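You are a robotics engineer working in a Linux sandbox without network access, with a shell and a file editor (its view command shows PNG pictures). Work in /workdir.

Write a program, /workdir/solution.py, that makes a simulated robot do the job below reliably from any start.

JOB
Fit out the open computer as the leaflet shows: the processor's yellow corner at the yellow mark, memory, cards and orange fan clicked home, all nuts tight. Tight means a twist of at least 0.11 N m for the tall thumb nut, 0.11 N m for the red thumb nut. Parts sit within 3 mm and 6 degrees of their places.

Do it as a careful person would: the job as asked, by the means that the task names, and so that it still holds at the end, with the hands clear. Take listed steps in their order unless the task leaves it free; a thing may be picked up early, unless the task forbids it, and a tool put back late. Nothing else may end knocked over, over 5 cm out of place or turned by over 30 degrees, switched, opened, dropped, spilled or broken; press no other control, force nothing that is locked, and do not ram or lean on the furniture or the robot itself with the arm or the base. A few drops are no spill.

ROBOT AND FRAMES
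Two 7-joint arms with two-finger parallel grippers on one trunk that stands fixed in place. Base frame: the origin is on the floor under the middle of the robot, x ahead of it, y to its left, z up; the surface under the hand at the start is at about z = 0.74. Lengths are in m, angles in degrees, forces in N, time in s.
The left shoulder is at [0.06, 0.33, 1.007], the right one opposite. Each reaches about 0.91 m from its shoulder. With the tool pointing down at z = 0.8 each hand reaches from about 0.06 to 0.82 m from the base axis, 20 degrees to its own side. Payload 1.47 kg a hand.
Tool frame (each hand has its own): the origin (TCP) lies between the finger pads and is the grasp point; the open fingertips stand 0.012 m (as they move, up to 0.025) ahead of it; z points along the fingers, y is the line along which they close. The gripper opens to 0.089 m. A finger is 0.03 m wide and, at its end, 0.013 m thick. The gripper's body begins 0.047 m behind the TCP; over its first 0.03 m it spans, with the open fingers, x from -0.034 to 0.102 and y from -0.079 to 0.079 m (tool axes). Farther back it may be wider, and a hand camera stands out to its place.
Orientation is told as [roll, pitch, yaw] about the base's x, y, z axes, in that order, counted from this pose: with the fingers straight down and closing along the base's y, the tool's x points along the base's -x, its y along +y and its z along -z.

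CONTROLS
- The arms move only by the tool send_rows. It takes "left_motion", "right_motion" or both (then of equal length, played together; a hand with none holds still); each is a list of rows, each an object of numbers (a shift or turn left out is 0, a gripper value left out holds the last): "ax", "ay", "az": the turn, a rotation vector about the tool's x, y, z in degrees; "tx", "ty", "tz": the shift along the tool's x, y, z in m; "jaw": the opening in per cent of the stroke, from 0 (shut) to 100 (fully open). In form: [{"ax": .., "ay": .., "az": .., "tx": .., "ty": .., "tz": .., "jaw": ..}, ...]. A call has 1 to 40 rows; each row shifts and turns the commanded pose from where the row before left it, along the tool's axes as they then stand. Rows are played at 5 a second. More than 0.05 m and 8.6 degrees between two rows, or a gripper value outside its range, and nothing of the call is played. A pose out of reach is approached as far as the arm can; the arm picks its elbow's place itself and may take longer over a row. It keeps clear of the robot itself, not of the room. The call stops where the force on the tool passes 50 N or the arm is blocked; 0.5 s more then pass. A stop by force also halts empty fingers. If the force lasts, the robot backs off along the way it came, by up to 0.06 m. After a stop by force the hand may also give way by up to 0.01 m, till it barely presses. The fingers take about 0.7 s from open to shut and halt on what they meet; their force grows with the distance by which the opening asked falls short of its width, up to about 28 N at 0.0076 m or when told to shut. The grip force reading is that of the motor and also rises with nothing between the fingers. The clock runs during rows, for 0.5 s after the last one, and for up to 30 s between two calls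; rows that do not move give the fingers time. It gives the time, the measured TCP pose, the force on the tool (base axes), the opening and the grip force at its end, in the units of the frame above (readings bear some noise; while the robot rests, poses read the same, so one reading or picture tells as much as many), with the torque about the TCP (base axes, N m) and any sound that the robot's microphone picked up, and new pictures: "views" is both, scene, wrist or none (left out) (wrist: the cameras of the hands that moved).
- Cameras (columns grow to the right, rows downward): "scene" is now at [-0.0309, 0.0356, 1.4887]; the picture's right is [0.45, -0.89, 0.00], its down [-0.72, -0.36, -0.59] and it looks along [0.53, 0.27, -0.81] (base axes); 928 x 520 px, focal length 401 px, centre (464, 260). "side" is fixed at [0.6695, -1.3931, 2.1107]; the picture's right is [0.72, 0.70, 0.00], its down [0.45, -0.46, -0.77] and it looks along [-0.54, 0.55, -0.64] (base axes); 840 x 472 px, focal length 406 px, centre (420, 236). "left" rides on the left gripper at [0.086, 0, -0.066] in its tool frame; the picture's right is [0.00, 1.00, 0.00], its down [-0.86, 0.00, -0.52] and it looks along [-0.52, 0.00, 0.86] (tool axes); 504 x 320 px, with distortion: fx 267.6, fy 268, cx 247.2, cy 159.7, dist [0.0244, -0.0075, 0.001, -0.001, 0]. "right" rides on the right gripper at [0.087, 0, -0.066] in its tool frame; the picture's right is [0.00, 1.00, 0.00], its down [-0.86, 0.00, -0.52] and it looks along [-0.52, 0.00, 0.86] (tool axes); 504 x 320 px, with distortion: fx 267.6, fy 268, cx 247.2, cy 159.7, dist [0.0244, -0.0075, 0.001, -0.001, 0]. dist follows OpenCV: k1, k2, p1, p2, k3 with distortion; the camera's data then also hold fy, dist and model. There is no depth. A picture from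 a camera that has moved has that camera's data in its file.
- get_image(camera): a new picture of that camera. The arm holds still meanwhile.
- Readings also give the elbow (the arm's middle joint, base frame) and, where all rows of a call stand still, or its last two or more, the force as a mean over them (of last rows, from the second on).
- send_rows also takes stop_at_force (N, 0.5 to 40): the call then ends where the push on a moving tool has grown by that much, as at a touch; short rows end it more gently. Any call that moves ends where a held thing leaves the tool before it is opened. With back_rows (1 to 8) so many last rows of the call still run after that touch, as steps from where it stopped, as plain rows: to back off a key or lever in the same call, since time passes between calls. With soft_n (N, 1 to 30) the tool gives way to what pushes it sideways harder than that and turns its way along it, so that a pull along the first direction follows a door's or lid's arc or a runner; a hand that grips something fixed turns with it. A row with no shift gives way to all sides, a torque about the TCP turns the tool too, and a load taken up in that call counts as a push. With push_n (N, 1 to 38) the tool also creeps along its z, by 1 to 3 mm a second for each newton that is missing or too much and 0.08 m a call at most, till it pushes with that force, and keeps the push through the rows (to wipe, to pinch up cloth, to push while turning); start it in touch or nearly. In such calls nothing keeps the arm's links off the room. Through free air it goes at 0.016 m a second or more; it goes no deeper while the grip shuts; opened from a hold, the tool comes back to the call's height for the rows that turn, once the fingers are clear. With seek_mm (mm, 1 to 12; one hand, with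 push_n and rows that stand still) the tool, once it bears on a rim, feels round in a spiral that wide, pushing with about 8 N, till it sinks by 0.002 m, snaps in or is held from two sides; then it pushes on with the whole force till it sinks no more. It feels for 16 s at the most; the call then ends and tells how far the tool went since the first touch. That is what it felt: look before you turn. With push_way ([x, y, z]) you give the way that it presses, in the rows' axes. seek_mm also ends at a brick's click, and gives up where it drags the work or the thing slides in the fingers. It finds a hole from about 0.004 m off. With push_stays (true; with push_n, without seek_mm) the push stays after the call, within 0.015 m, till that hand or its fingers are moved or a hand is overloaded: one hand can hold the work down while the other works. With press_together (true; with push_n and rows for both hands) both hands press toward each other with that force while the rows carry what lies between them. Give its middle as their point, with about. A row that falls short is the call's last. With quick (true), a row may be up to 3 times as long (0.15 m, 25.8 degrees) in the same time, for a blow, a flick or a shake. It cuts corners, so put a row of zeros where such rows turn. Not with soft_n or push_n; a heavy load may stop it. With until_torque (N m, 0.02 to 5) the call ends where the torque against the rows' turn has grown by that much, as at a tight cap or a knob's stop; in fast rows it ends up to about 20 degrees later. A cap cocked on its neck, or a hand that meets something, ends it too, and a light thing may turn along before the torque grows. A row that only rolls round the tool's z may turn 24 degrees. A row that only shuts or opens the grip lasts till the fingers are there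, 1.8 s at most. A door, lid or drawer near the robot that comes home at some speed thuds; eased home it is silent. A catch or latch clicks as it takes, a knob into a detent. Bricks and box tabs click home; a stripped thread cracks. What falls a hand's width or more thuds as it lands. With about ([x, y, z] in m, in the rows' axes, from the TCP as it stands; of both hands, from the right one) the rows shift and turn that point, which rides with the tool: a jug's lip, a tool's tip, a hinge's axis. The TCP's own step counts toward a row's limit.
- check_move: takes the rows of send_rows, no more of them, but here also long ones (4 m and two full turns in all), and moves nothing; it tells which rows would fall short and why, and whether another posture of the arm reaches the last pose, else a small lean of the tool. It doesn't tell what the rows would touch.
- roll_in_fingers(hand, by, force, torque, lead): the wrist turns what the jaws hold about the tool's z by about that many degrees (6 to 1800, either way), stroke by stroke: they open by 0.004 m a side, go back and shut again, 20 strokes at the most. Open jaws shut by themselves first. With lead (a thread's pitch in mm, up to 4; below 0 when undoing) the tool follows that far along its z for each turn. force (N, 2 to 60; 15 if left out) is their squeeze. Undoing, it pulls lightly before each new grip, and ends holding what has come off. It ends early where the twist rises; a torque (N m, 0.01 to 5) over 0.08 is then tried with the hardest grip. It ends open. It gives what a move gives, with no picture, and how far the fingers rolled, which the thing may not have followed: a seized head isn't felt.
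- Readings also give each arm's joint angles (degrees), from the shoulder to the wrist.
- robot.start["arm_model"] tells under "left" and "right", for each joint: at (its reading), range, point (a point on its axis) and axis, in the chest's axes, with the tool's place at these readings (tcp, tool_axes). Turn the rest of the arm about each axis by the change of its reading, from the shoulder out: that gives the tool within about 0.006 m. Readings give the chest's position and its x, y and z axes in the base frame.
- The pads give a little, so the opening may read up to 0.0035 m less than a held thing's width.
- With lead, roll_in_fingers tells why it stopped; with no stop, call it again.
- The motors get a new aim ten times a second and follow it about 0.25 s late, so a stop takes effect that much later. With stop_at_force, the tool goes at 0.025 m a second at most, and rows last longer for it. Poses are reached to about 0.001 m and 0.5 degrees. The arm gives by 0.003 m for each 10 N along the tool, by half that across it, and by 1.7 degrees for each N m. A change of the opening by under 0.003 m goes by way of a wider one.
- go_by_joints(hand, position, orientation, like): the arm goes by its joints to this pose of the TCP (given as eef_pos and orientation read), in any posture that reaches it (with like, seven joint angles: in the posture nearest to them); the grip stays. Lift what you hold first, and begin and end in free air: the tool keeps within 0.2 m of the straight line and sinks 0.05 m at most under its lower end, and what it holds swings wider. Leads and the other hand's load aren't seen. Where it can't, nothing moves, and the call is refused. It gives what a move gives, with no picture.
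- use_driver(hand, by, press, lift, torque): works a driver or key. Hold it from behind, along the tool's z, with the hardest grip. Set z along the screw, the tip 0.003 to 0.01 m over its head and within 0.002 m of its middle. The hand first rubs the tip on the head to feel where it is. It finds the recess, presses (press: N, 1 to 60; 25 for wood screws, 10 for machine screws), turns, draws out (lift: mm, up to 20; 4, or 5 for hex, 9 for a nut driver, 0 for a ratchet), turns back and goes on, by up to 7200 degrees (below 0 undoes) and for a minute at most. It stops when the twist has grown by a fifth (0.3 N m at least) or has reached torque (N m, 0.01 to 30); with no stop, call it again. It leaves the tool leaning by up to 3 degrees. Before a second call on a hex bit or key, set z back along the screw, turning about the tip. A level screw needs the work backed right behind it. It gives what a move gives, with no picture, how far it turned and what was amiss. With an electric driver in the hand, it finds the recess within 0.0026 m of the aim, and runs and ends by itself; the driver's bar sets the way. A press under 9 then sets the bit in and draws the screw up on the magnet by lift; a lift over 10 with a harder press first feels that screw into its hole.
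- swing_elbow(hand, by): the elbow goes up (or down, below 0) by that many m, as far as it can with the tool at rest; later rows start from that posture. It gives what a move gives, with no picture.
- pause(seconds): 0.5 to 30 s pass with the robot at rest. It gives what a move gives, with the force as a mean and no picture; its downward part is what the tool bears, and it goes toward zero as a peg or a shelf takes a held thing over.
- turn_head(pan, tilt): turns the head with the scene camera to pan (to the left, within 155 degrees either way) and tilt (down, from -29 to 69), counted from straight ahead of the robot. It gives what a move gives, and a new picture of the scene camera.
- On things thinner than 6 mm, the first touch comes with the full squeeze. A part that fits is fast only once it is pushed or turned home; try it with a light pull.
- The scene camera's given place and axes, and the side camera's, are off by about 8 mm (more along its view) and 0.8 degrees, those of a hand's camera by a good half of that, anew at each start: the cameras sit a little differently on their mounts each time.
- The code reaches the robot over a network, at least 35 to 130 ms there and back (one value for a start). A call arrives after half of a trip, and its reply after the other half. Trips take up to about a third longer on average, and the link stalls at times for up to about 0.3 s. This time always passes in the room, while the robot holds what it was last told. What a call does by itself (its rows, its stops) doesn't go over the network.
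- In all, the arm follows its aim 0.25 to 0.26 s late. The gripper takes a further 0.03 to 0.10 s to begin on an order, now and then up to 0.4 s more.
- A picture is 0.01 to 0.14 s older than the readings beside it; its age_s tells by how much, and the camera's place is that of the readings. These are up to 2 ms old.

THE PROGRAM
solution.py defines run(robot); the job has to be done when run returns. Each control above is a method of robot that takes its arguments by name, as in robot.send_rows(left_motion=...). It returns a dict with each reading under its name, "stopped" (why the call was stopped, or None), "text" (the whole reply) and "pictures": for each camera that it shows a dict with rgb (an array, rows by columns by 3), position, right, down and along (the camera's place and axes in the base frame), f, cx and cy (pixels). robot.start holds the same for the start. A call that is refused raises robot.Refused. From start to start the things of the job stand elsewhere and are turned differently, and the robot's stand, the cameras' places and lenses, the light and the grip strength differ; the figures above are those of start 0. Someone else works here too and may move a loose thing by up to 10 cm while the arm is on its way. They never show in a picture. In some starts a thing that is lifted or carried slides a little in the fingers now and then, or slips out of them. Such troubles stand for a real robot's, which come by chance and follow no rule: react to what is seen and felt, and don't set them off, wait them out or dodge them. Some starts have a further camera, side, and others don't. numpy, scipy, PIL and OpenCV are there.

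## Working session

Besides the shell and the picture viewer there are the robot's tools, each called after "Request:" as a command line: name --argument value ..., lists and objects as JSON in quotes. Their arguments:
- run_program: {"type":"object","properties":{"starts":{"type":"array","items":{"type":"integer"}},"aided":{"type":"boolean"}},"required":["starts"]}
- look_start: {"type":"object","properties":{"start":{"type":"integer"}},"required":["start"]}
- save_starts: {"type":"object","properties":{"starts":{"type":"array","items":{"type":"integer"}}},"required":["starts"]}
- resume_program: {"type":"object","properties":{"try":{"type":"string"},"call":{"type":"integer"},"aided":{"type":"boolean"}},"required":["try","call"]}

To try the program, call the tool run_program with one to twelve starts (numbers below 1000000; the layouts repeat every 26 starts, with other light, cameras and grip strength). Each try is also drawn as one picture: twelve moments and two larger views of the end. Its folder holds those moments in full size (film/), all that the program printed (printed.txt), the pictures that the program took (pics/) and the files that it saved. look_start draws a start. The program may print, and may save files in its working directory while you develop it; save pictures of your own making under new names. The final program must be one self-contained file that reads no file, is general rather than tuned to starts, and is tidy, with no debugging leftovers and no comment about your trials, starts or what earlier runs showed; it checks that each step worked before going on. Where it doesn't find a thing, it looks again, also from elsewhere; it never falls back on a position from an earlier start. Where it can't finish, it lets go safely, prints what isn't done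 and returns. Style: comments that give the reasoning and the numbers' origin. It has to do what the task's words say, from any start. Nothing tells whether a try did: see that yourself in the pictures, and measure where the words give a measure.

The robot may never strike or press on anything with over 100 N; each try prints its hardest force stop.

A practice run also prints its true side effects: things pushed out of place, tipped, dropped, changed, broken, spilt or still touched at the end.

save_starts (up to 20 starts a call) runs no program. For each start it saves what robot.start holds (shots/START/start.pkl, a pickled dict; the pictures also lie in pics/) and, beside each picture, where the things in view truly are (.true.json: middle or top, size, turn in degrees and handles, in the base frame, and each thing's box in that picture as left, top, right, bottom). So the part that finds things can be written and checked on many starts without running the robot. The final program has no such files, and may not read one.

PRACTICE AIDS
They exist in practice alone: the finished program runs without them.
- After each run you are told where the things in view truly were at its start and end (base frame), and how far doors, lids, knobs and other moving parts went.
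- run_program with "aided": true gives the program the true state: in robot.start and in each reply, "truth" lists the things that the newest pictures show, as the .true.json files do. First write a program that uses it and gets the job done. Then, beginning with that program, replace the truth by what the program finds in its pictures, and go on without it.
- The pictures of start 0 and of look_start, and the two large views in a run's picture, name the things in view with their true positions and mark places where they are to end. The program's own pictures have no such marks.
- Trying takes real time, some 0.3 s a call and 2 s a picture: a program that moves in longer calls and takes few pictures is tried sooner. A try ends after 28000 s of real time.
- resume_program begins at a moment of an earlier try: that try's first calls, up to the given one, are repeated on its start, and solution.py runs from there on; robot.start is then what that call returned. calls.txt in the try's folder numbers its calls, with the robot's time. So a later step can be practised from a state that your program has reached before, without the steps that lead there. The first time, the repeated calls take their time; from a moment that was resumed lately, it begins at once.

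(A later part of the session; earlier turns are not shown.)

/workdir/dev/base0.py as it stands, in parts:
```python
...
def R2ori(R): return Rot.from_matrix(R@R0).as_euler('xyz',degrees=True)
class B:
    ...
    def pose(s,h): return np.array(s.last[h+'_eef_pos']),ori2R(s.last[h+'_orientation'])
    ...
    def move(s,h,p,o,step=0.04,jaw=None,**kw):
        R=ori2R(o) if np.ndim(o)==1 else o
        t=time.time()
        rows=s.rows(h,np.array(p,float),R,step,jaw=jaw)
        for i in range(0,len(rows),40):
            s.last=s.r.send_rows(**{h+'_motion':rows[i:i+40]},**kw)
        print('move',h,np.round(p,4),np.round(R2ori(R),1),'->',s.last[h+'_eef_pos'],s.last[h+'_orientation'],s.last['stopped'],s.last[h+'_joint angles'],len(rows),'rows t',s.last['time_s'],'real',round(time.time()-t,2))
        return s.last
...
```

View /workdir/tmp/a.png

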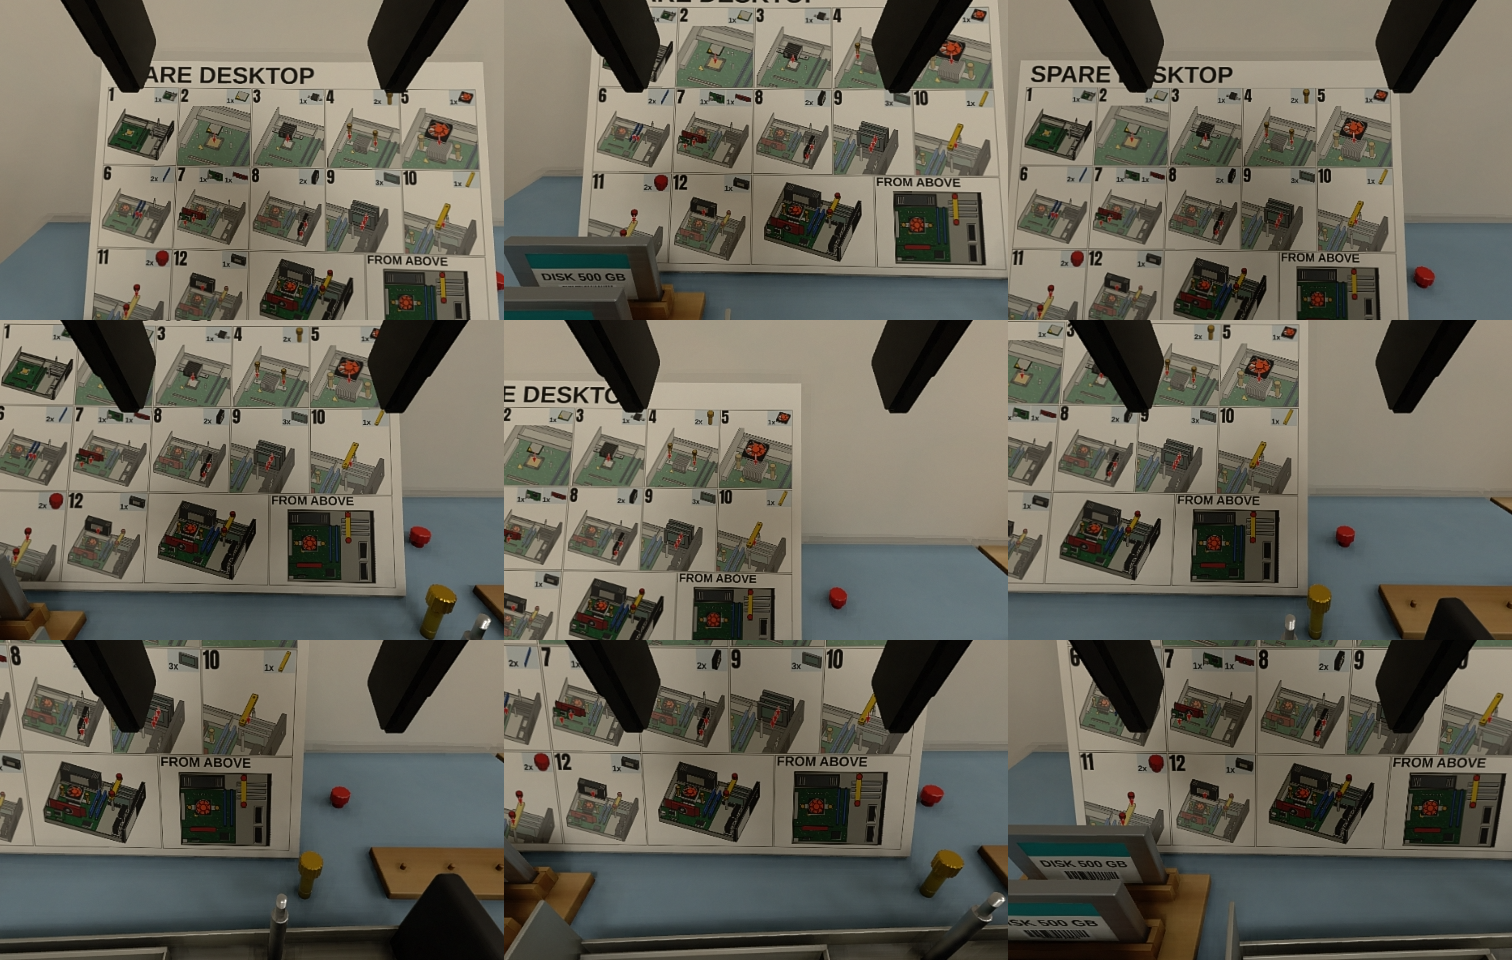

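```bash
cd /workdir; python3 - <<'EOF'
import ast,pickle,json,glob
l=open('runs/004_start0/printed.txt').read().split('\n')[1]
d=ast.literal_eval(l)
pickle.dump(d['arm_model'],open('dev/arm0.pkl','wb'))
for h in d['arm_model']: print(h,d['arm_model'][h])
import numpy as np
by={}
for s in range(26):
    th={}
    for f in sorted(glob.glob(f'shots/{s}/pics/*.true.json')):
        for t in json.load(open(f))['things']:
            th[(t['name'],tuple(t['centre']))]=t
    for t in th.values(): by.setdefault(t['name'],[]).append((s,t))
for n in by:
    c=np.array([t['centre'] for s,t in by[n]])
    print(n,len(c),set(tuple(t['size']) for s,t in by[n]),c.min(0),c.max(0),sorted(set(t['tilt'] for s,t in by[n])))
for n in ('open computer case','processor','graphics card','network card'):
    print(n); print('; '.join(f"{s}:{t['centre']} y{t['yaw']:.0f} t{t['tilt']}" for s,t in by[n]))
EOF
```

```text
left {'at': [-67.33, -19.6, 42.0, 123.2, 13.63, 72.14, 148.74], 'range': [[-175.0, 175.0], [-116.0, 118.0], [-175.0, 175.0], [-3.0, 181.0], [-175.0, 175.0], [-95.0, 178.0], [-175.0, 175.0]], 'point': [[0.06, 0.33, 0.0], [0.06, 0.33, 0.0], [0.0221, 0.2393, 0.276], [0.0687, 0.2597, 0.2891], [0.3765, 0.4253, 0.2556], [0.3765, 0.4253, 0.2556], [0.4414, 0.4648, 0.1585]], 'axis': [[0.0, 0.0, -1.0], [-0.9227, 0.3855, 0.0], [0.1293, 0.3096, -0.942], [-0.4427, 0.8681, 0.2245], [-0.8133, -0.4942, 0.3072], [-0.5193, 0.8546, 0.0002], [0.0006, 0.0001, 1.0]], 'slides': [False, False, False, False, False, False, False], 'tcp': [0.4413, 0.4648, 0.0087], 'tool_axes': [[-1.0, -0.0004, 0.0006], [-0.0004, 1.0, -0.0001], [-0.0006, -0.0001, -1.0]]}
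right {'at': [37.47, 13.56, 6.2, 87.57, -1.48, 78.94, -136.23], 'range': [[-175.0, 175.0], [-116.0, 118.0], [-175.0, 175.0], [-3.0, 181.0], [-175.0, 175.0], [-95.0, 178.0], [-175.0, 175.0]], 'point': [[0.06, -0.33, 0.0], [0.06, -0.33, 0.0], [0.1145, -0.2882, 0.2848], [0.1513, -0.2528, 0.2726], [0.4061, -0.0114, 0.283], [0.4061, -0.0114, 0.283], [0.461, 0.0412, 0.186]], 'axis': [[0.0, 0.0, 1.0], [-0.6084, 0.7936, 0.0], [0.186, 0.1426, 0.9721], [-0.6882, 0.7251, 0.0253], [0.7085, 0.6792, -0.1917], [-0.692, 0.7219, 0.0], [0.0001, 0.0001, -1.0]], 'slides': [False, False, False, False, False, False, False], 'tcp': [0.461, 0.0412, 0.0362], 'tool_axes': [[-1.0, -0.0003, -0.0001], [-0.0003, 1.0, 0.0001], [0.0001, 0.0001, -1.0]]}
open computer case 26 {(0.331, 0.27, 0.094)} [0.406 0.229 0.787] [0.57  0.351 0.787] [0]
processor 26 {(0.038, 0.038, 0.005)} [ 0.539 -0.169  0.742] [0.806 0.017 0.761] [0, 14, 16, 18, 20, 31, 39, 41]
heat sink 26 {(0.12, 0.054, 0.035)} [ 0.446 -0.014  0.757] [0.85  0.127 0.757] [0]
disk drive 78 {(0.1, 0.01, 0.07)} [0.511 0.505 0.787] [0.755 0.667 0.787] [0]
case fan 52 {(0.025, 0.06, 0.06)} [ 0.284 -0.073  0.77 ] [0.52  0.118 0.77 ] [0]
power supply 26 {(0.15, 0.04, 0.082)} [ 0.287 -0.159  0.781] [ 0.527 -0.008  0.781] [0]
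tall thumb nut 52 {(0.018, 0.018, 0.047)} [ 0.495 -0.074  0.763] [0.896 0.259 0.773] [0]
orange fan 26 {(0.06, 0.06, 0.019)} [ 0.467 -0.126  0.749] [0.648 0.01  0.749] [0]
memory stick 52 {(0.006, 0.133, 0.033)} [0.344 0.502 0.768] [0.546 0.637 0.768] [0]
graphics card 26 {(0.146, 0.017, 0.064)} [0.464 0.512 0.748] [0.674 0.75  0.784] [0, 70, 90, 91, 98]
network card 1 {(0.073, 0.017, 0.064)} [0.473 0.739 0.749] [0.473 0.739 0.749] [90]
clamp bar 25 {(0.12, 0.018, 0.01)} [0.28  0.498 0.745] [0.553 0.773 0.745] [0]
open computer case
0:[0.466, 0.351, 0.787] y-88 t0; 1:[0.526, 0.3, 0.787] y-92 t0; 2:[0.57, 0.279, 0.787] y-90 t0; 3:[0.481, 0.249, 0.787] y-88 t0; 4:[0.464, 0.252, 0.787] y-95 t0; 5:[0.425, 0.289, 0.787] y-90 t0; 6:[0.487, 0.242, 0.787] y-90 t0; 7:[0.516, 0.259, 0.787] y-86 t0; 8:[0.452, 0.229, 0.787] y-89 t0; 9:[0.514, 0.287, 0.787] y-84 t0; 10:[0.434, 0.297, 0.787] y-90 t0; 11:[0.474, 0.33, 0.787] y-92 t0; 12:[0.516, 0.297, 0.787] y-96 t0; 13:[0.428, 0.24, 0.787] y-90 t0; 14:[0.475, 0.29, 0.787] y-90 t0; 15:[0.461, 0.251, 0.787] y-87 t0; 16:[0.469, 0.306, 0.787] y-96 t0; 17:[0.57, 0.284, 0.787] y-91 t0; 18:[0.445, 0.284, 0.787] y90 t0; 19:[0.417, 0.237, 0.787] y-91 t0; 20:[0.462, 0.256, 0.787] y-92 t0; 21:[0.463, 0.237, 0.787] y-91 t0; 22:[0.425, 0.239, 0.787] y-90 t0; 23:[0.506, 0.301, 0.787] y-91 t0; 24:[0.406, 0.33, 0.787] y-90 t0; 25:[0.475, 0.29, 0.787] y-90 t0
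processor
0:[0.58, -0.043, 0.754] y142 t39; 1:[0.678, -0.01, 0.748] y95 t16; 2:[0.657, -0.027, 0.761] y115 t0; 3:[0.675, -0.151, 0.742] y-42 t0; 4:[0.584, -0.115, 0.754] y-171 t39; 5:[0.65, -0.079, 0.749] y-162 t18; 6:[0.562, -0.141, 0.758] y148 t41; 7:[0.806, -0.097, 0.742] y139 t0; 8:[0.736, -0.125, 0.742] y100 t0; 9:[0.655, -0.022, 0.742] y-168 t0; 10:[0.651, -0.063, 0.748] y-180 t20; 11:[0.735, -0.045, 0.742] y-155 t0; 12:[0.71, -0.101, 0.742] y180 t0; 13:[0.677, -0.123, 0.742] y-134 t0; 14:[0.743, -0.074, 0.742] y80 t0; 15:[0.539, -0.095, 0.761] y46 t0; 16:[0.581, -0.077, 0.761] y59 t0; 17:[0.721, -0.071, 0.748] y160 t14; 18:[0.724, -0.05, 0.742] y-35 t0; 19:[0.564, -0.114, 0.747] y123 t16; 20:[0.668, -0.133, 0.752] y2 t31; 21:[0.654, -0.169, 0.742] y136 t0; 22:[0.663, -0.062, 0.742] y-44 t0; 23:[0.785, -0.054, 0.742] y2 t0; 24:[0.71, 0.017, 0.742] y26 t0; 25:[0.762, -0.061, 0.742] y-62 t0
graphics card
0:[0.508, 0.638, 0.784] y-91 t0; 1:[0.582, 0.707, 0.748] y180 t90; 2:[0.622, 0.601, 0.784] y-85 t0; 3:[0.523, 0.554, 0.784] y-89 t0; 4:[0.564, 0.674, 0.748] y-162 t90; 5:[0.476, 0.629, 0.784] y-89 t0; 6:[0.521, 0.532, 0.784] y-85 t0; 7:[0.554, 0.55, 0.784] y-88 t0; 8:[0.526, 0.512, 0.784] y-89 t0; 9:[0.572, 0.596, 0.784] y-93 t0; 10:[0.503, 0.663, 0.755] y1 t70; 11:[0.52, 0.616, 0.784] y-91 t0; 12:[0.57, 0.596, 0.784] y-94 t0; 13:[0.468, 0.524, 0.784] y-84 t0; 14:[0.5, 0.572, 0.784] y-95 t0; 15:[0.529, 0.681, 0.748] y160 t90; 16:[0.516, 0.588, 0.784] y-90 t0; 17:[0.674, 0.72, 0.748] y151 t90; 18:[0.528, 0.661, 0.753] y176 t91; 19:[0.464, 0.584, 0.784] y-96 t0; 20:[0.524, 0.539, 0.784] y-87 t0; 21:[0.519, 0.552, 0.784] y-89 t0; 22:[0.466, 0.544, 0.784] y-83 t0; 23:[0.563, 0.614, 0.784] y-84 t0; 24:[0.518, 0.75, 0.757] y-150 t98; 25:[0.524, 0.589, 0.784] y-89 t0
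network card
0:[0.473, 0.739, 0.749] y58 t90
```

```bash
cd /workdir; cat > dev/kin0.py <<'EOF'
import numpy as np, pickle
from scipy.spatial.transform import Rotation as Rot
R0=np.diag([-1.,1,-1])
def ori2R(o): return Rot.from_euler('xyz',o,degrees=True).as_matrix()@R0
def rod(a,t):
    K=np.array([[0,-a[2],a[1]],[a[2],0,-a[0]],[-a[1],a[0],0]])
    return np.eye(3)+np.sin(t)*K+(1-np.cos(t))*K@K
class Arm:
    def __init__(s,m,chest=np.array([0,0,1.0066])):
        s.at=np.radians(m['at']); s.rng=np.radians(m['range']); s.pt=np.array(m['point'])+chest; s.ax=np.array(m['axis']); s.ax/=np.linalg.norm(s.ax,axis=1)[:,None]
        s.tcp=np.array(m['tcp'])+chest; s.R=np.array(m['tool_axes']).T
    def fk(s,q):
        R=np.eye(3);t=np.zeros(3);P=[];A=[]
        for i in range(7):
            P.append(R@s.pt[i]+t);A.append(R@s.ax[i])
            Ri=rod(s.ax[i],q[i]-s.at[i])
            t=t+R@(s.pt[i]-Ri@s.pt[i]);R=R@Ri
        return R@s.tcp+t,R@s.R,np.array(P),np.array(A)
    def ik(s,p,R,q,it=60):
        q=q.copy()
        for i in range(it):
            t,Rc,P,A=s.fk(q)
            e=np.r_[p-t,0.3*Rot.from_matrix(R@Rc.T).as_rotvec()]
            if np.linalg.norm(e)<2e-4: return q,True
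            J=np.vstack([np.cross(A,t-P).T,0.3*A.T])
            dq=J.T@np.linalg.solve(J@J.T+1e-4*np.eye(6),e)
            dq*=min(1,0.3/np.abs(dq).max())
            q=np.clip(q+dq,s.rng[:,0],s.rng[:,1])
        return q,False
if __name__=='__main__':
    m=pickle.load(open('dev/arm0.pkl','rb'))
    for h in m:
        a=Arm(m[h])
        t,R,P,A=a.fk(np.zeros(7)); print(h,np.round(t,4),np.round(R,3),np.round(P,4),np.round(A,3),sep='\n')
    a=Arm(m['left'])
    for q,p in (([-145.9, -22.8, 122.8, 113.5, 41.0, 40.3, 133.4],[0.6184, 0.5022, 0.9201]),([-59.2, -1.6, 53.2, 136.0, 25.1, 10.9, 151.0],[0.5987, 0.4, 0.9479])):
        print(a.fk(np.radians(q))[0]-p)
    a=Arm(m['right'])
    for z in (0.75,0.8,0.85,0.9):
      for tilt in (0,10,20,30,45):
        q=a.at.copy(); q[0]=0
        for r in np.arange(0.5,1.0,0.005):
            q2,ok=a.ik(np.array([0.06+r,-0.33,z]),ori2R([0,-tilt,0]),q)
            if not ok: break
            q=q2
        print(z,tilt,round(r,3),np.round(np.degrees(q)))
EOF
python3 dev/kin0.py
```

```text
left
[-0.0411  0.3301  1.8889]
[[-1. -0. -0.]
 [ 0. -1.  0.]
 [-0.  0.  1.]]
[[ 0.06    0.33    1.0066]
 [ 0.06    0.33    1.0066]
 [ 0.06    0.33    1.2996]
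 [ 0.1125  0.33    1.2996]
 [ 0.0349  0.33    1.642 ]
 [ 0.0349  0.33    1.642 ]
 [-0.0411  0.3301  1.7391]]
[[ 0.  0. -1.]
 [ 0.  1.  0.]
 [ 0.  0. -1.]
 [ 0.  1.  0.]
 [ 0.  0. -1.]
 [ 0.  1. -0.]
 [ 0. -0. -1.]]
right
[-0.041  -0.33    1.8889]
[[-1.  0.  0.]
 [-0. -1.  0.]
 [ 0.  0.  1.]]
[[ 0.06   -0.33    1.0066]
 [ 0.06   -0.33    1.0066]
 [ 0.06   -0.33    1.2996]
 [ 0.1125 -0.3299  1.2996]
 [ 0.035  -0.33    1.6421]
 [ 0.035  -0.33    1.6421]
 [-0.041  -0.33    1.7391]]
[[ 0.  0.  1.]
 [-0.  1.  0.]
 [-0.  0.  1.]
 [-0.  1. -0.]
 [ 0.  0.  1.]
 [-0.  1. -0.]
 [ 0.  0.  1.]]
[ 0.00143255 -0.00145017 -0.00042325]
[7.28902888e-04 3.73512246e-05 1.44649132e-03]
0.75 0 0.72 [  -6.   71.   15.   43.  -15.   68. -175.]
0.75 10 0.76 [  -5.   71.   13.   44.  -14.   56. -175.]
0.75 20 0.8 [  -5.   75.   12.   40.  -15.   45. -175.]
0.75 30 0.835 [  -5.   82.   15.   33.  -19.   36. -174.]
0.75 45 0.865 [  -7.   89.   24.   29.  -38.   19. -165.]
0.8 0 0.5 [   0.   14.    6.   88.   -1.   79. -136.]
0.8 10 0.76 [  -6.   67.   14.   44.  -15.   60. -175.]
0.8 20 0.8 [  -5.   70.   12.   42.  -14.   49. -175.]
0.8 30 0.835 [  -4.   74.   11.   40.  -14.   37. -175.]
0.8 45 0.875 [  -7.   86.   25.   27.  -35.   25. -168.]
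0.85 0 0.5 [   0.   14.    6.   88.   -1.   79. -136.]
0.85 10 0.5 [   0.   14.    6.   88.   -1.   79. -136.]
0.85 20 0.5 [   0.   14.    6.   88.   -1.   79. -136.]
0.85 30 0.835 [  -4.   69.   12.   40.  -14.   41. -175.]
0.85 45 0.88 [  -3.   80.   11.   29.  -15.   27. -175.]
0.9 0 0.5 [   0.   14.    6.   88.   -1.   79. -136.]
0.9 10 0.5 [   0.   14.    6.   88.   -1.   79. -136.]
0.9 20 0.5 [   0.   14.    6.   88.   -1.   79. -136.]
0.9 30 0.5 [   0.   14.    6.   88.   -1.   79. -136.]
0.9 45 0.5 [   0.   14.    6.   88.   -1.   79. -136.]
```

Request:
save_starts --starts '[26,27,28,52,54,1002,260002]'

```text
shots/26: start.pkl, pics/000_scene.true.json, pics/000_right.true.json, pics/000_left.true.json, pics/000_side.true.json
shots/27: start.pkl, pics/000_scene.true.json, pics/000_right.true.json, pics/000_left.true.json, pics/000_side.true.json
shots/28: start.pkl, pics/000_scene.true.json, pics/000_right.true.json, pics/000_left.true.json, pics/000_side.true.json
shots/52: start.pkl, pics/000_scene.true.json, pics/000_right.true.json, pics/000_left.true.json, pics/000_side.true.json
shots/54: start.pkl, pics/000_scene.true.json, pics/000_right.true.json, pics/000_left.true.json, pics/000_side.true.json
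shots/1002: start.pkl, pics/000_scene.true.json, pics/000_right.true.json, pics/000_left.true.json, pics/000_side.true.json
shots/260002: start.pkl, pics/000_scene.true.json, pics/000_right.true.json, pics/000_left.true.json, pics/000_side.true.json
```

```bash
cd /workdir; python3 - <<'EOF'
import json,glob,pickle
for s in (0,26,52,1,27,2,28,54,260002,14,1002):
    th={}
    for f in sorted(glob.glob(f'shots/{s}/pics/*.true.json')):
        for t in json.load(open(f))['things']:
            th[(t['name'],tuple(t['centre']))]=t
    d=pickle.load(open(f'shots/{s}/start.pkl','rb'))
    print(s,s%26,[(t['centre'],t['yaw']) for t in th.values() if t['name'] in('processor','open computer case')],d['left_eef_pos'],d.get('head pan, tilt'),[(c,p['f'],p['rgb'].shape) for c,p in d['pictures'].items()])
EOF
```

```text
0 0 [([0.466, 0.351, 0.787], -88.0), ([0.58, -0.043, 0.754], 142.0)] [0.4399, 0.4646, 1.0165] [26.7, 53.8] [('scene', 401.4, (520, 928, 3)), ('right', 267.6, (320, 504, 3)), ('left', 267.6, (320, 504, 3)), ('side', 405.6, (472, 840, 3))]
26 0 [([0.466, 0.351, 0.787], -88.0), ([0.58, -0.043, 0.754], 142.0)] [0.3945, 0.5326, 1.0728] None [('scene', 543.7, (520, 928, 3)), ('right', 267.6, (320, 504, 3)), ('left', 267.6, (320, 504, 3)), ('side', 648.4, (472, 840, 3))]
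52 0 [([0.466, 0.351, 0.787], -88.0), ([0.58, -0.043, 0.754], 142.0)] [0.4029, 0.4983, 1.0615] [23.3, 53.9] [('scene', 360.9, (520, 928, 3)), ('right', 267.6, (320, 504, 3)), ('left', 267.6, (320, 504, 3)), ('side', 408.9, (472, 840, 3))]
1 1 [([0.526, 0.3, 0.787], -92.0), ([0.678, -0.01, 0.748], 95.0)] [0.4105, 0.4913, 1.0235] [24.5, 52.1] [('scene', 392.2, (520, 928, 3)), ('right', 267.6, (320, 504, 3)), ('left', 267.6, (320, 504, 3)), ('side', 388.8, (472, 840, 3))]
27 1 [([0.526, 0.3, 0.787], -92.0), ([0.678, -0.01, 0.748], 95.0)] [0.4351, 0.4947, 1.1101] None [('scene', 639.7, (520, 928, 3)), ('right', 267.6, (320, 504, 3)), ('left', 267.6, (320, 504, 3)), ('side', 364.6, (472, 840, 3))]
2 2 [([0.57, 0.279, 0.787], -90.0), ([0.657, -0.027, 0.761], 115.0)] [0.4507, 0.4913, 1.0186] None [('scene', 447.8, (520, 928, 3)), ('right', 267.6, (320, 504, 3)), ('left', 267.6, (320, 504, 3)), ('side', 648.4, (472, 840, 3))]
28 2 [([0.57, 0.279, 0.787], -90.0), ([0.657, -0.027, 0.761], 115.0)] [0.3799, 0.4811, 1.0799] None [('scene', 432.4, (520, 928, 3)), ('right', 267.6, (320, 504, 3)), ('left', 267.6, (320, 504, 3)), ('side', 402.8, (472, 840, 3))]
54 2 [([0.57, 0.279, 0.787], -90.0), ([0.657, -0.027, 0.761], 115.0)] [0.3383, 0.4457, 1.0145] None [('scene', 434.7, (520, 928, 3)), ('right', 267.6, (320, 504, 3)), ('left', 267.6, (320, 504, 3)), ('side', 642.1, (472, 840, 3))]
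260002 2 [([0.57, 0.279, 0.787], -90.0), ([0.657, -0.027, 0.761], 115.0)] [0.3584, 0.3531, 1.0946] None [('scene', 538.7, (520, 928, 3)), ('right', 267.6, (320, 504, 3)), ('left', 267.6, (320, 504, 3)), ('side', 648.4, (472, 840, 3))]
14 14 [([0.475, 0.29, 0.787], -90.0), ([0.743, -0.074, 0.742], 80.0)] [0.4013, 0.5331, 1.119] None [('scene', 447.1, (520, 928, 3)), ('right', 267.6, (320, 504, 3)), ('left', 267.6, (320, 504, 3)), ('side', 503.7, (472, 840, 3))]
1002 14 [([0.475, 0.289, 0.787], -90.0), ([0.743, -0.074, 0.742], 80.0)] [0.4252, 0.478, 1.0086] [26.8, 54.2] [('scene', 388.7, (520, 928, 3)), ('right', 267.6, (320, 504, 3)), ('left', 267.6, (320, 504, 3)), ('side', 261.1, (472, 840, 3))]
```

```bash
cd /workdir; cat > dev/rec.py <<'EOF'
import sys; sys.path.insert(0,'/workdir/dev')
from base0 import *
from kin0 import Arm
CAMP=np.array([0.0865,0,-0.066]); TILT=np.radians(31.1)
CAMR=np.array([[0,1,0],[-np.cos(TILT),0,-np.sin(TILT)],[-np.sin(TILT),0,np.cos(TILT)]]).T
class Rec(B):
    def __init__(s,robot):
        super().__init__(robot); s.shots=[]; s.arm={h:Arm(robot.start['arm_model'][h]) for h in('left','right')}
    def snap(s,h,tag=''):
        r=s.r.get_image(camera=h)
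        p=dict(r['pictures'][h]); p['hand']=h; p['tcp']=s.last[h+'_eef_pos']; p['ori']=s.last[h+'_orientation']; p['truth']=r.get('truth'); p['tag']=tag; p['q']=s.last[h+'_joint angles']; p['width']=s.last[h+'_width']
        s.shots.append(p)
    def save(s): pickle.dump(s.shots,open('shots.pkl','wb'))
    def best_q(s,h,p,R):
        a=s.arm[h]; q0=np.radians(s.last[h+'_joint angles']); best=None
        sg=-1 if h=='left' else 1
        az=np.arctan2(p[1]-a.pt[0][1],p[0]-a.pt[0][0])
        for j3 in (0,-0.6,0.6):
          for j7 in (-2.4,0,2.4):
            q,ok=a.ik(p,R,np.array([sg*az-j3*0.8,0.3,j3,1.6,0,1.2,j7]),40)
            if ok:
                c=np.abs(q-q0).max()*0.3+abs(q[2])+abs(q[4])*0.5+3*max(0,abs(q[6])-2.9)
                if best is None or c<best[0]: best=(c,q)
        return None if best is None else best[1]
    def goj(s,h,p,R):
        p=np.array(p,float); q=s.best_q(h,p,R)
        if q is None: print('unreachable',p); return False
        t=time.time(); t0=s.last['time_s']
        try: s.last=s.r.go_by_joints(hand=h,position=[float(x) for x in p],orientation=[float(x) for x in R2ori(R)],like=[float(x) for x in np.degrees(q)])
        except s.r.Refused as e: print('refused',p,R2ori(R),e); return False
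        print('goj',h,np.round(p,4),np.round(R2ori(R),1),np.round(np.degrees(q)),'->',s.last[h+'_eef_pos'],s.last[h+'_orientation'],s.last['stopped'],s.last[h+'_joint angles'],'dt',round(s.last['time_s']-t0,1),'real',round(time.time()-t,2))
        return True
    def view(s,h,T,yaw,pitch,d,zmin=0.86,tag=''):
        R=ori2R([0,pitch,yaw]); al=R@CAMR[:,2]+0.15*(-R@CAMR[:,1]); al/=np.linalg.norm(al)
        while True:
            p=np.array(T)-al*d-R@CAMP
            if (p+R[:,2]*0.02)[2]>=zmin: break
            d+=0.005
        p0,Rc=s.pose(h)
        if Rot.from_matrix(Rc.T@R).magnitude()>0.9 and min(p0[2],p[2])<0.95:
            if p0[2]<0.95: s.move(h,[p0[0],p0[1],0.96],Rc)
            if not s.goj(h,[p[0],p[1],max(p[2],0.96)],R): return
        elif Rot.from_matrix(Rc.T@R).magnitude()>0.9:
            if not s.goj(h,p,R): return
        if np.linalg.norm(s.pose(h)[0]-p)>0.004: s.move(h,p,R)
        s.last=s.r.pause(seconds=0.5)
        s.snap(h,tag)
def th(robot,name):
    return [t for t in robot.start['truth'] if t['name']==name]
EOF
cat > solution.py <<'EOF'
import sys; sys.path.insert(0,'/workdir/dev')
from rec import *
def run(robot):
    print('T0',time.time())
    b=Rec(robot)
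    b.move('right',[0.35,-0.3,1.05],[0,0,0])
    c=np.array(th(robot,'open computer case')[0]['centre'])
    for yaw in (20,90,180,-90):
        for dx,dy in ((0.05,0.08),(-0.06,0.08),(-0.06,-0.08),(0.06,-0.08)):
            b.view('left',[c[0]+dx,c[1]+dy,0.76],yaw,5,0.2,tag='case')
        b.view('left',[c[0],c[1],0.76],yaw,5,0.33,tag='casefar')
    g=np.array(th(robot,'memory stick')[0]['centre'])
    for yaw in (-90,-160,130,70,0):
        for dx in (0.02,0.12,0.2):
            b.view('left',[g[0]+dx,g[1]+0.02,0.77],yaw,-5,0.2,tag='rack')
    b.save()
    print('T1',time.time())
EOF
```

```text
(no output)
```

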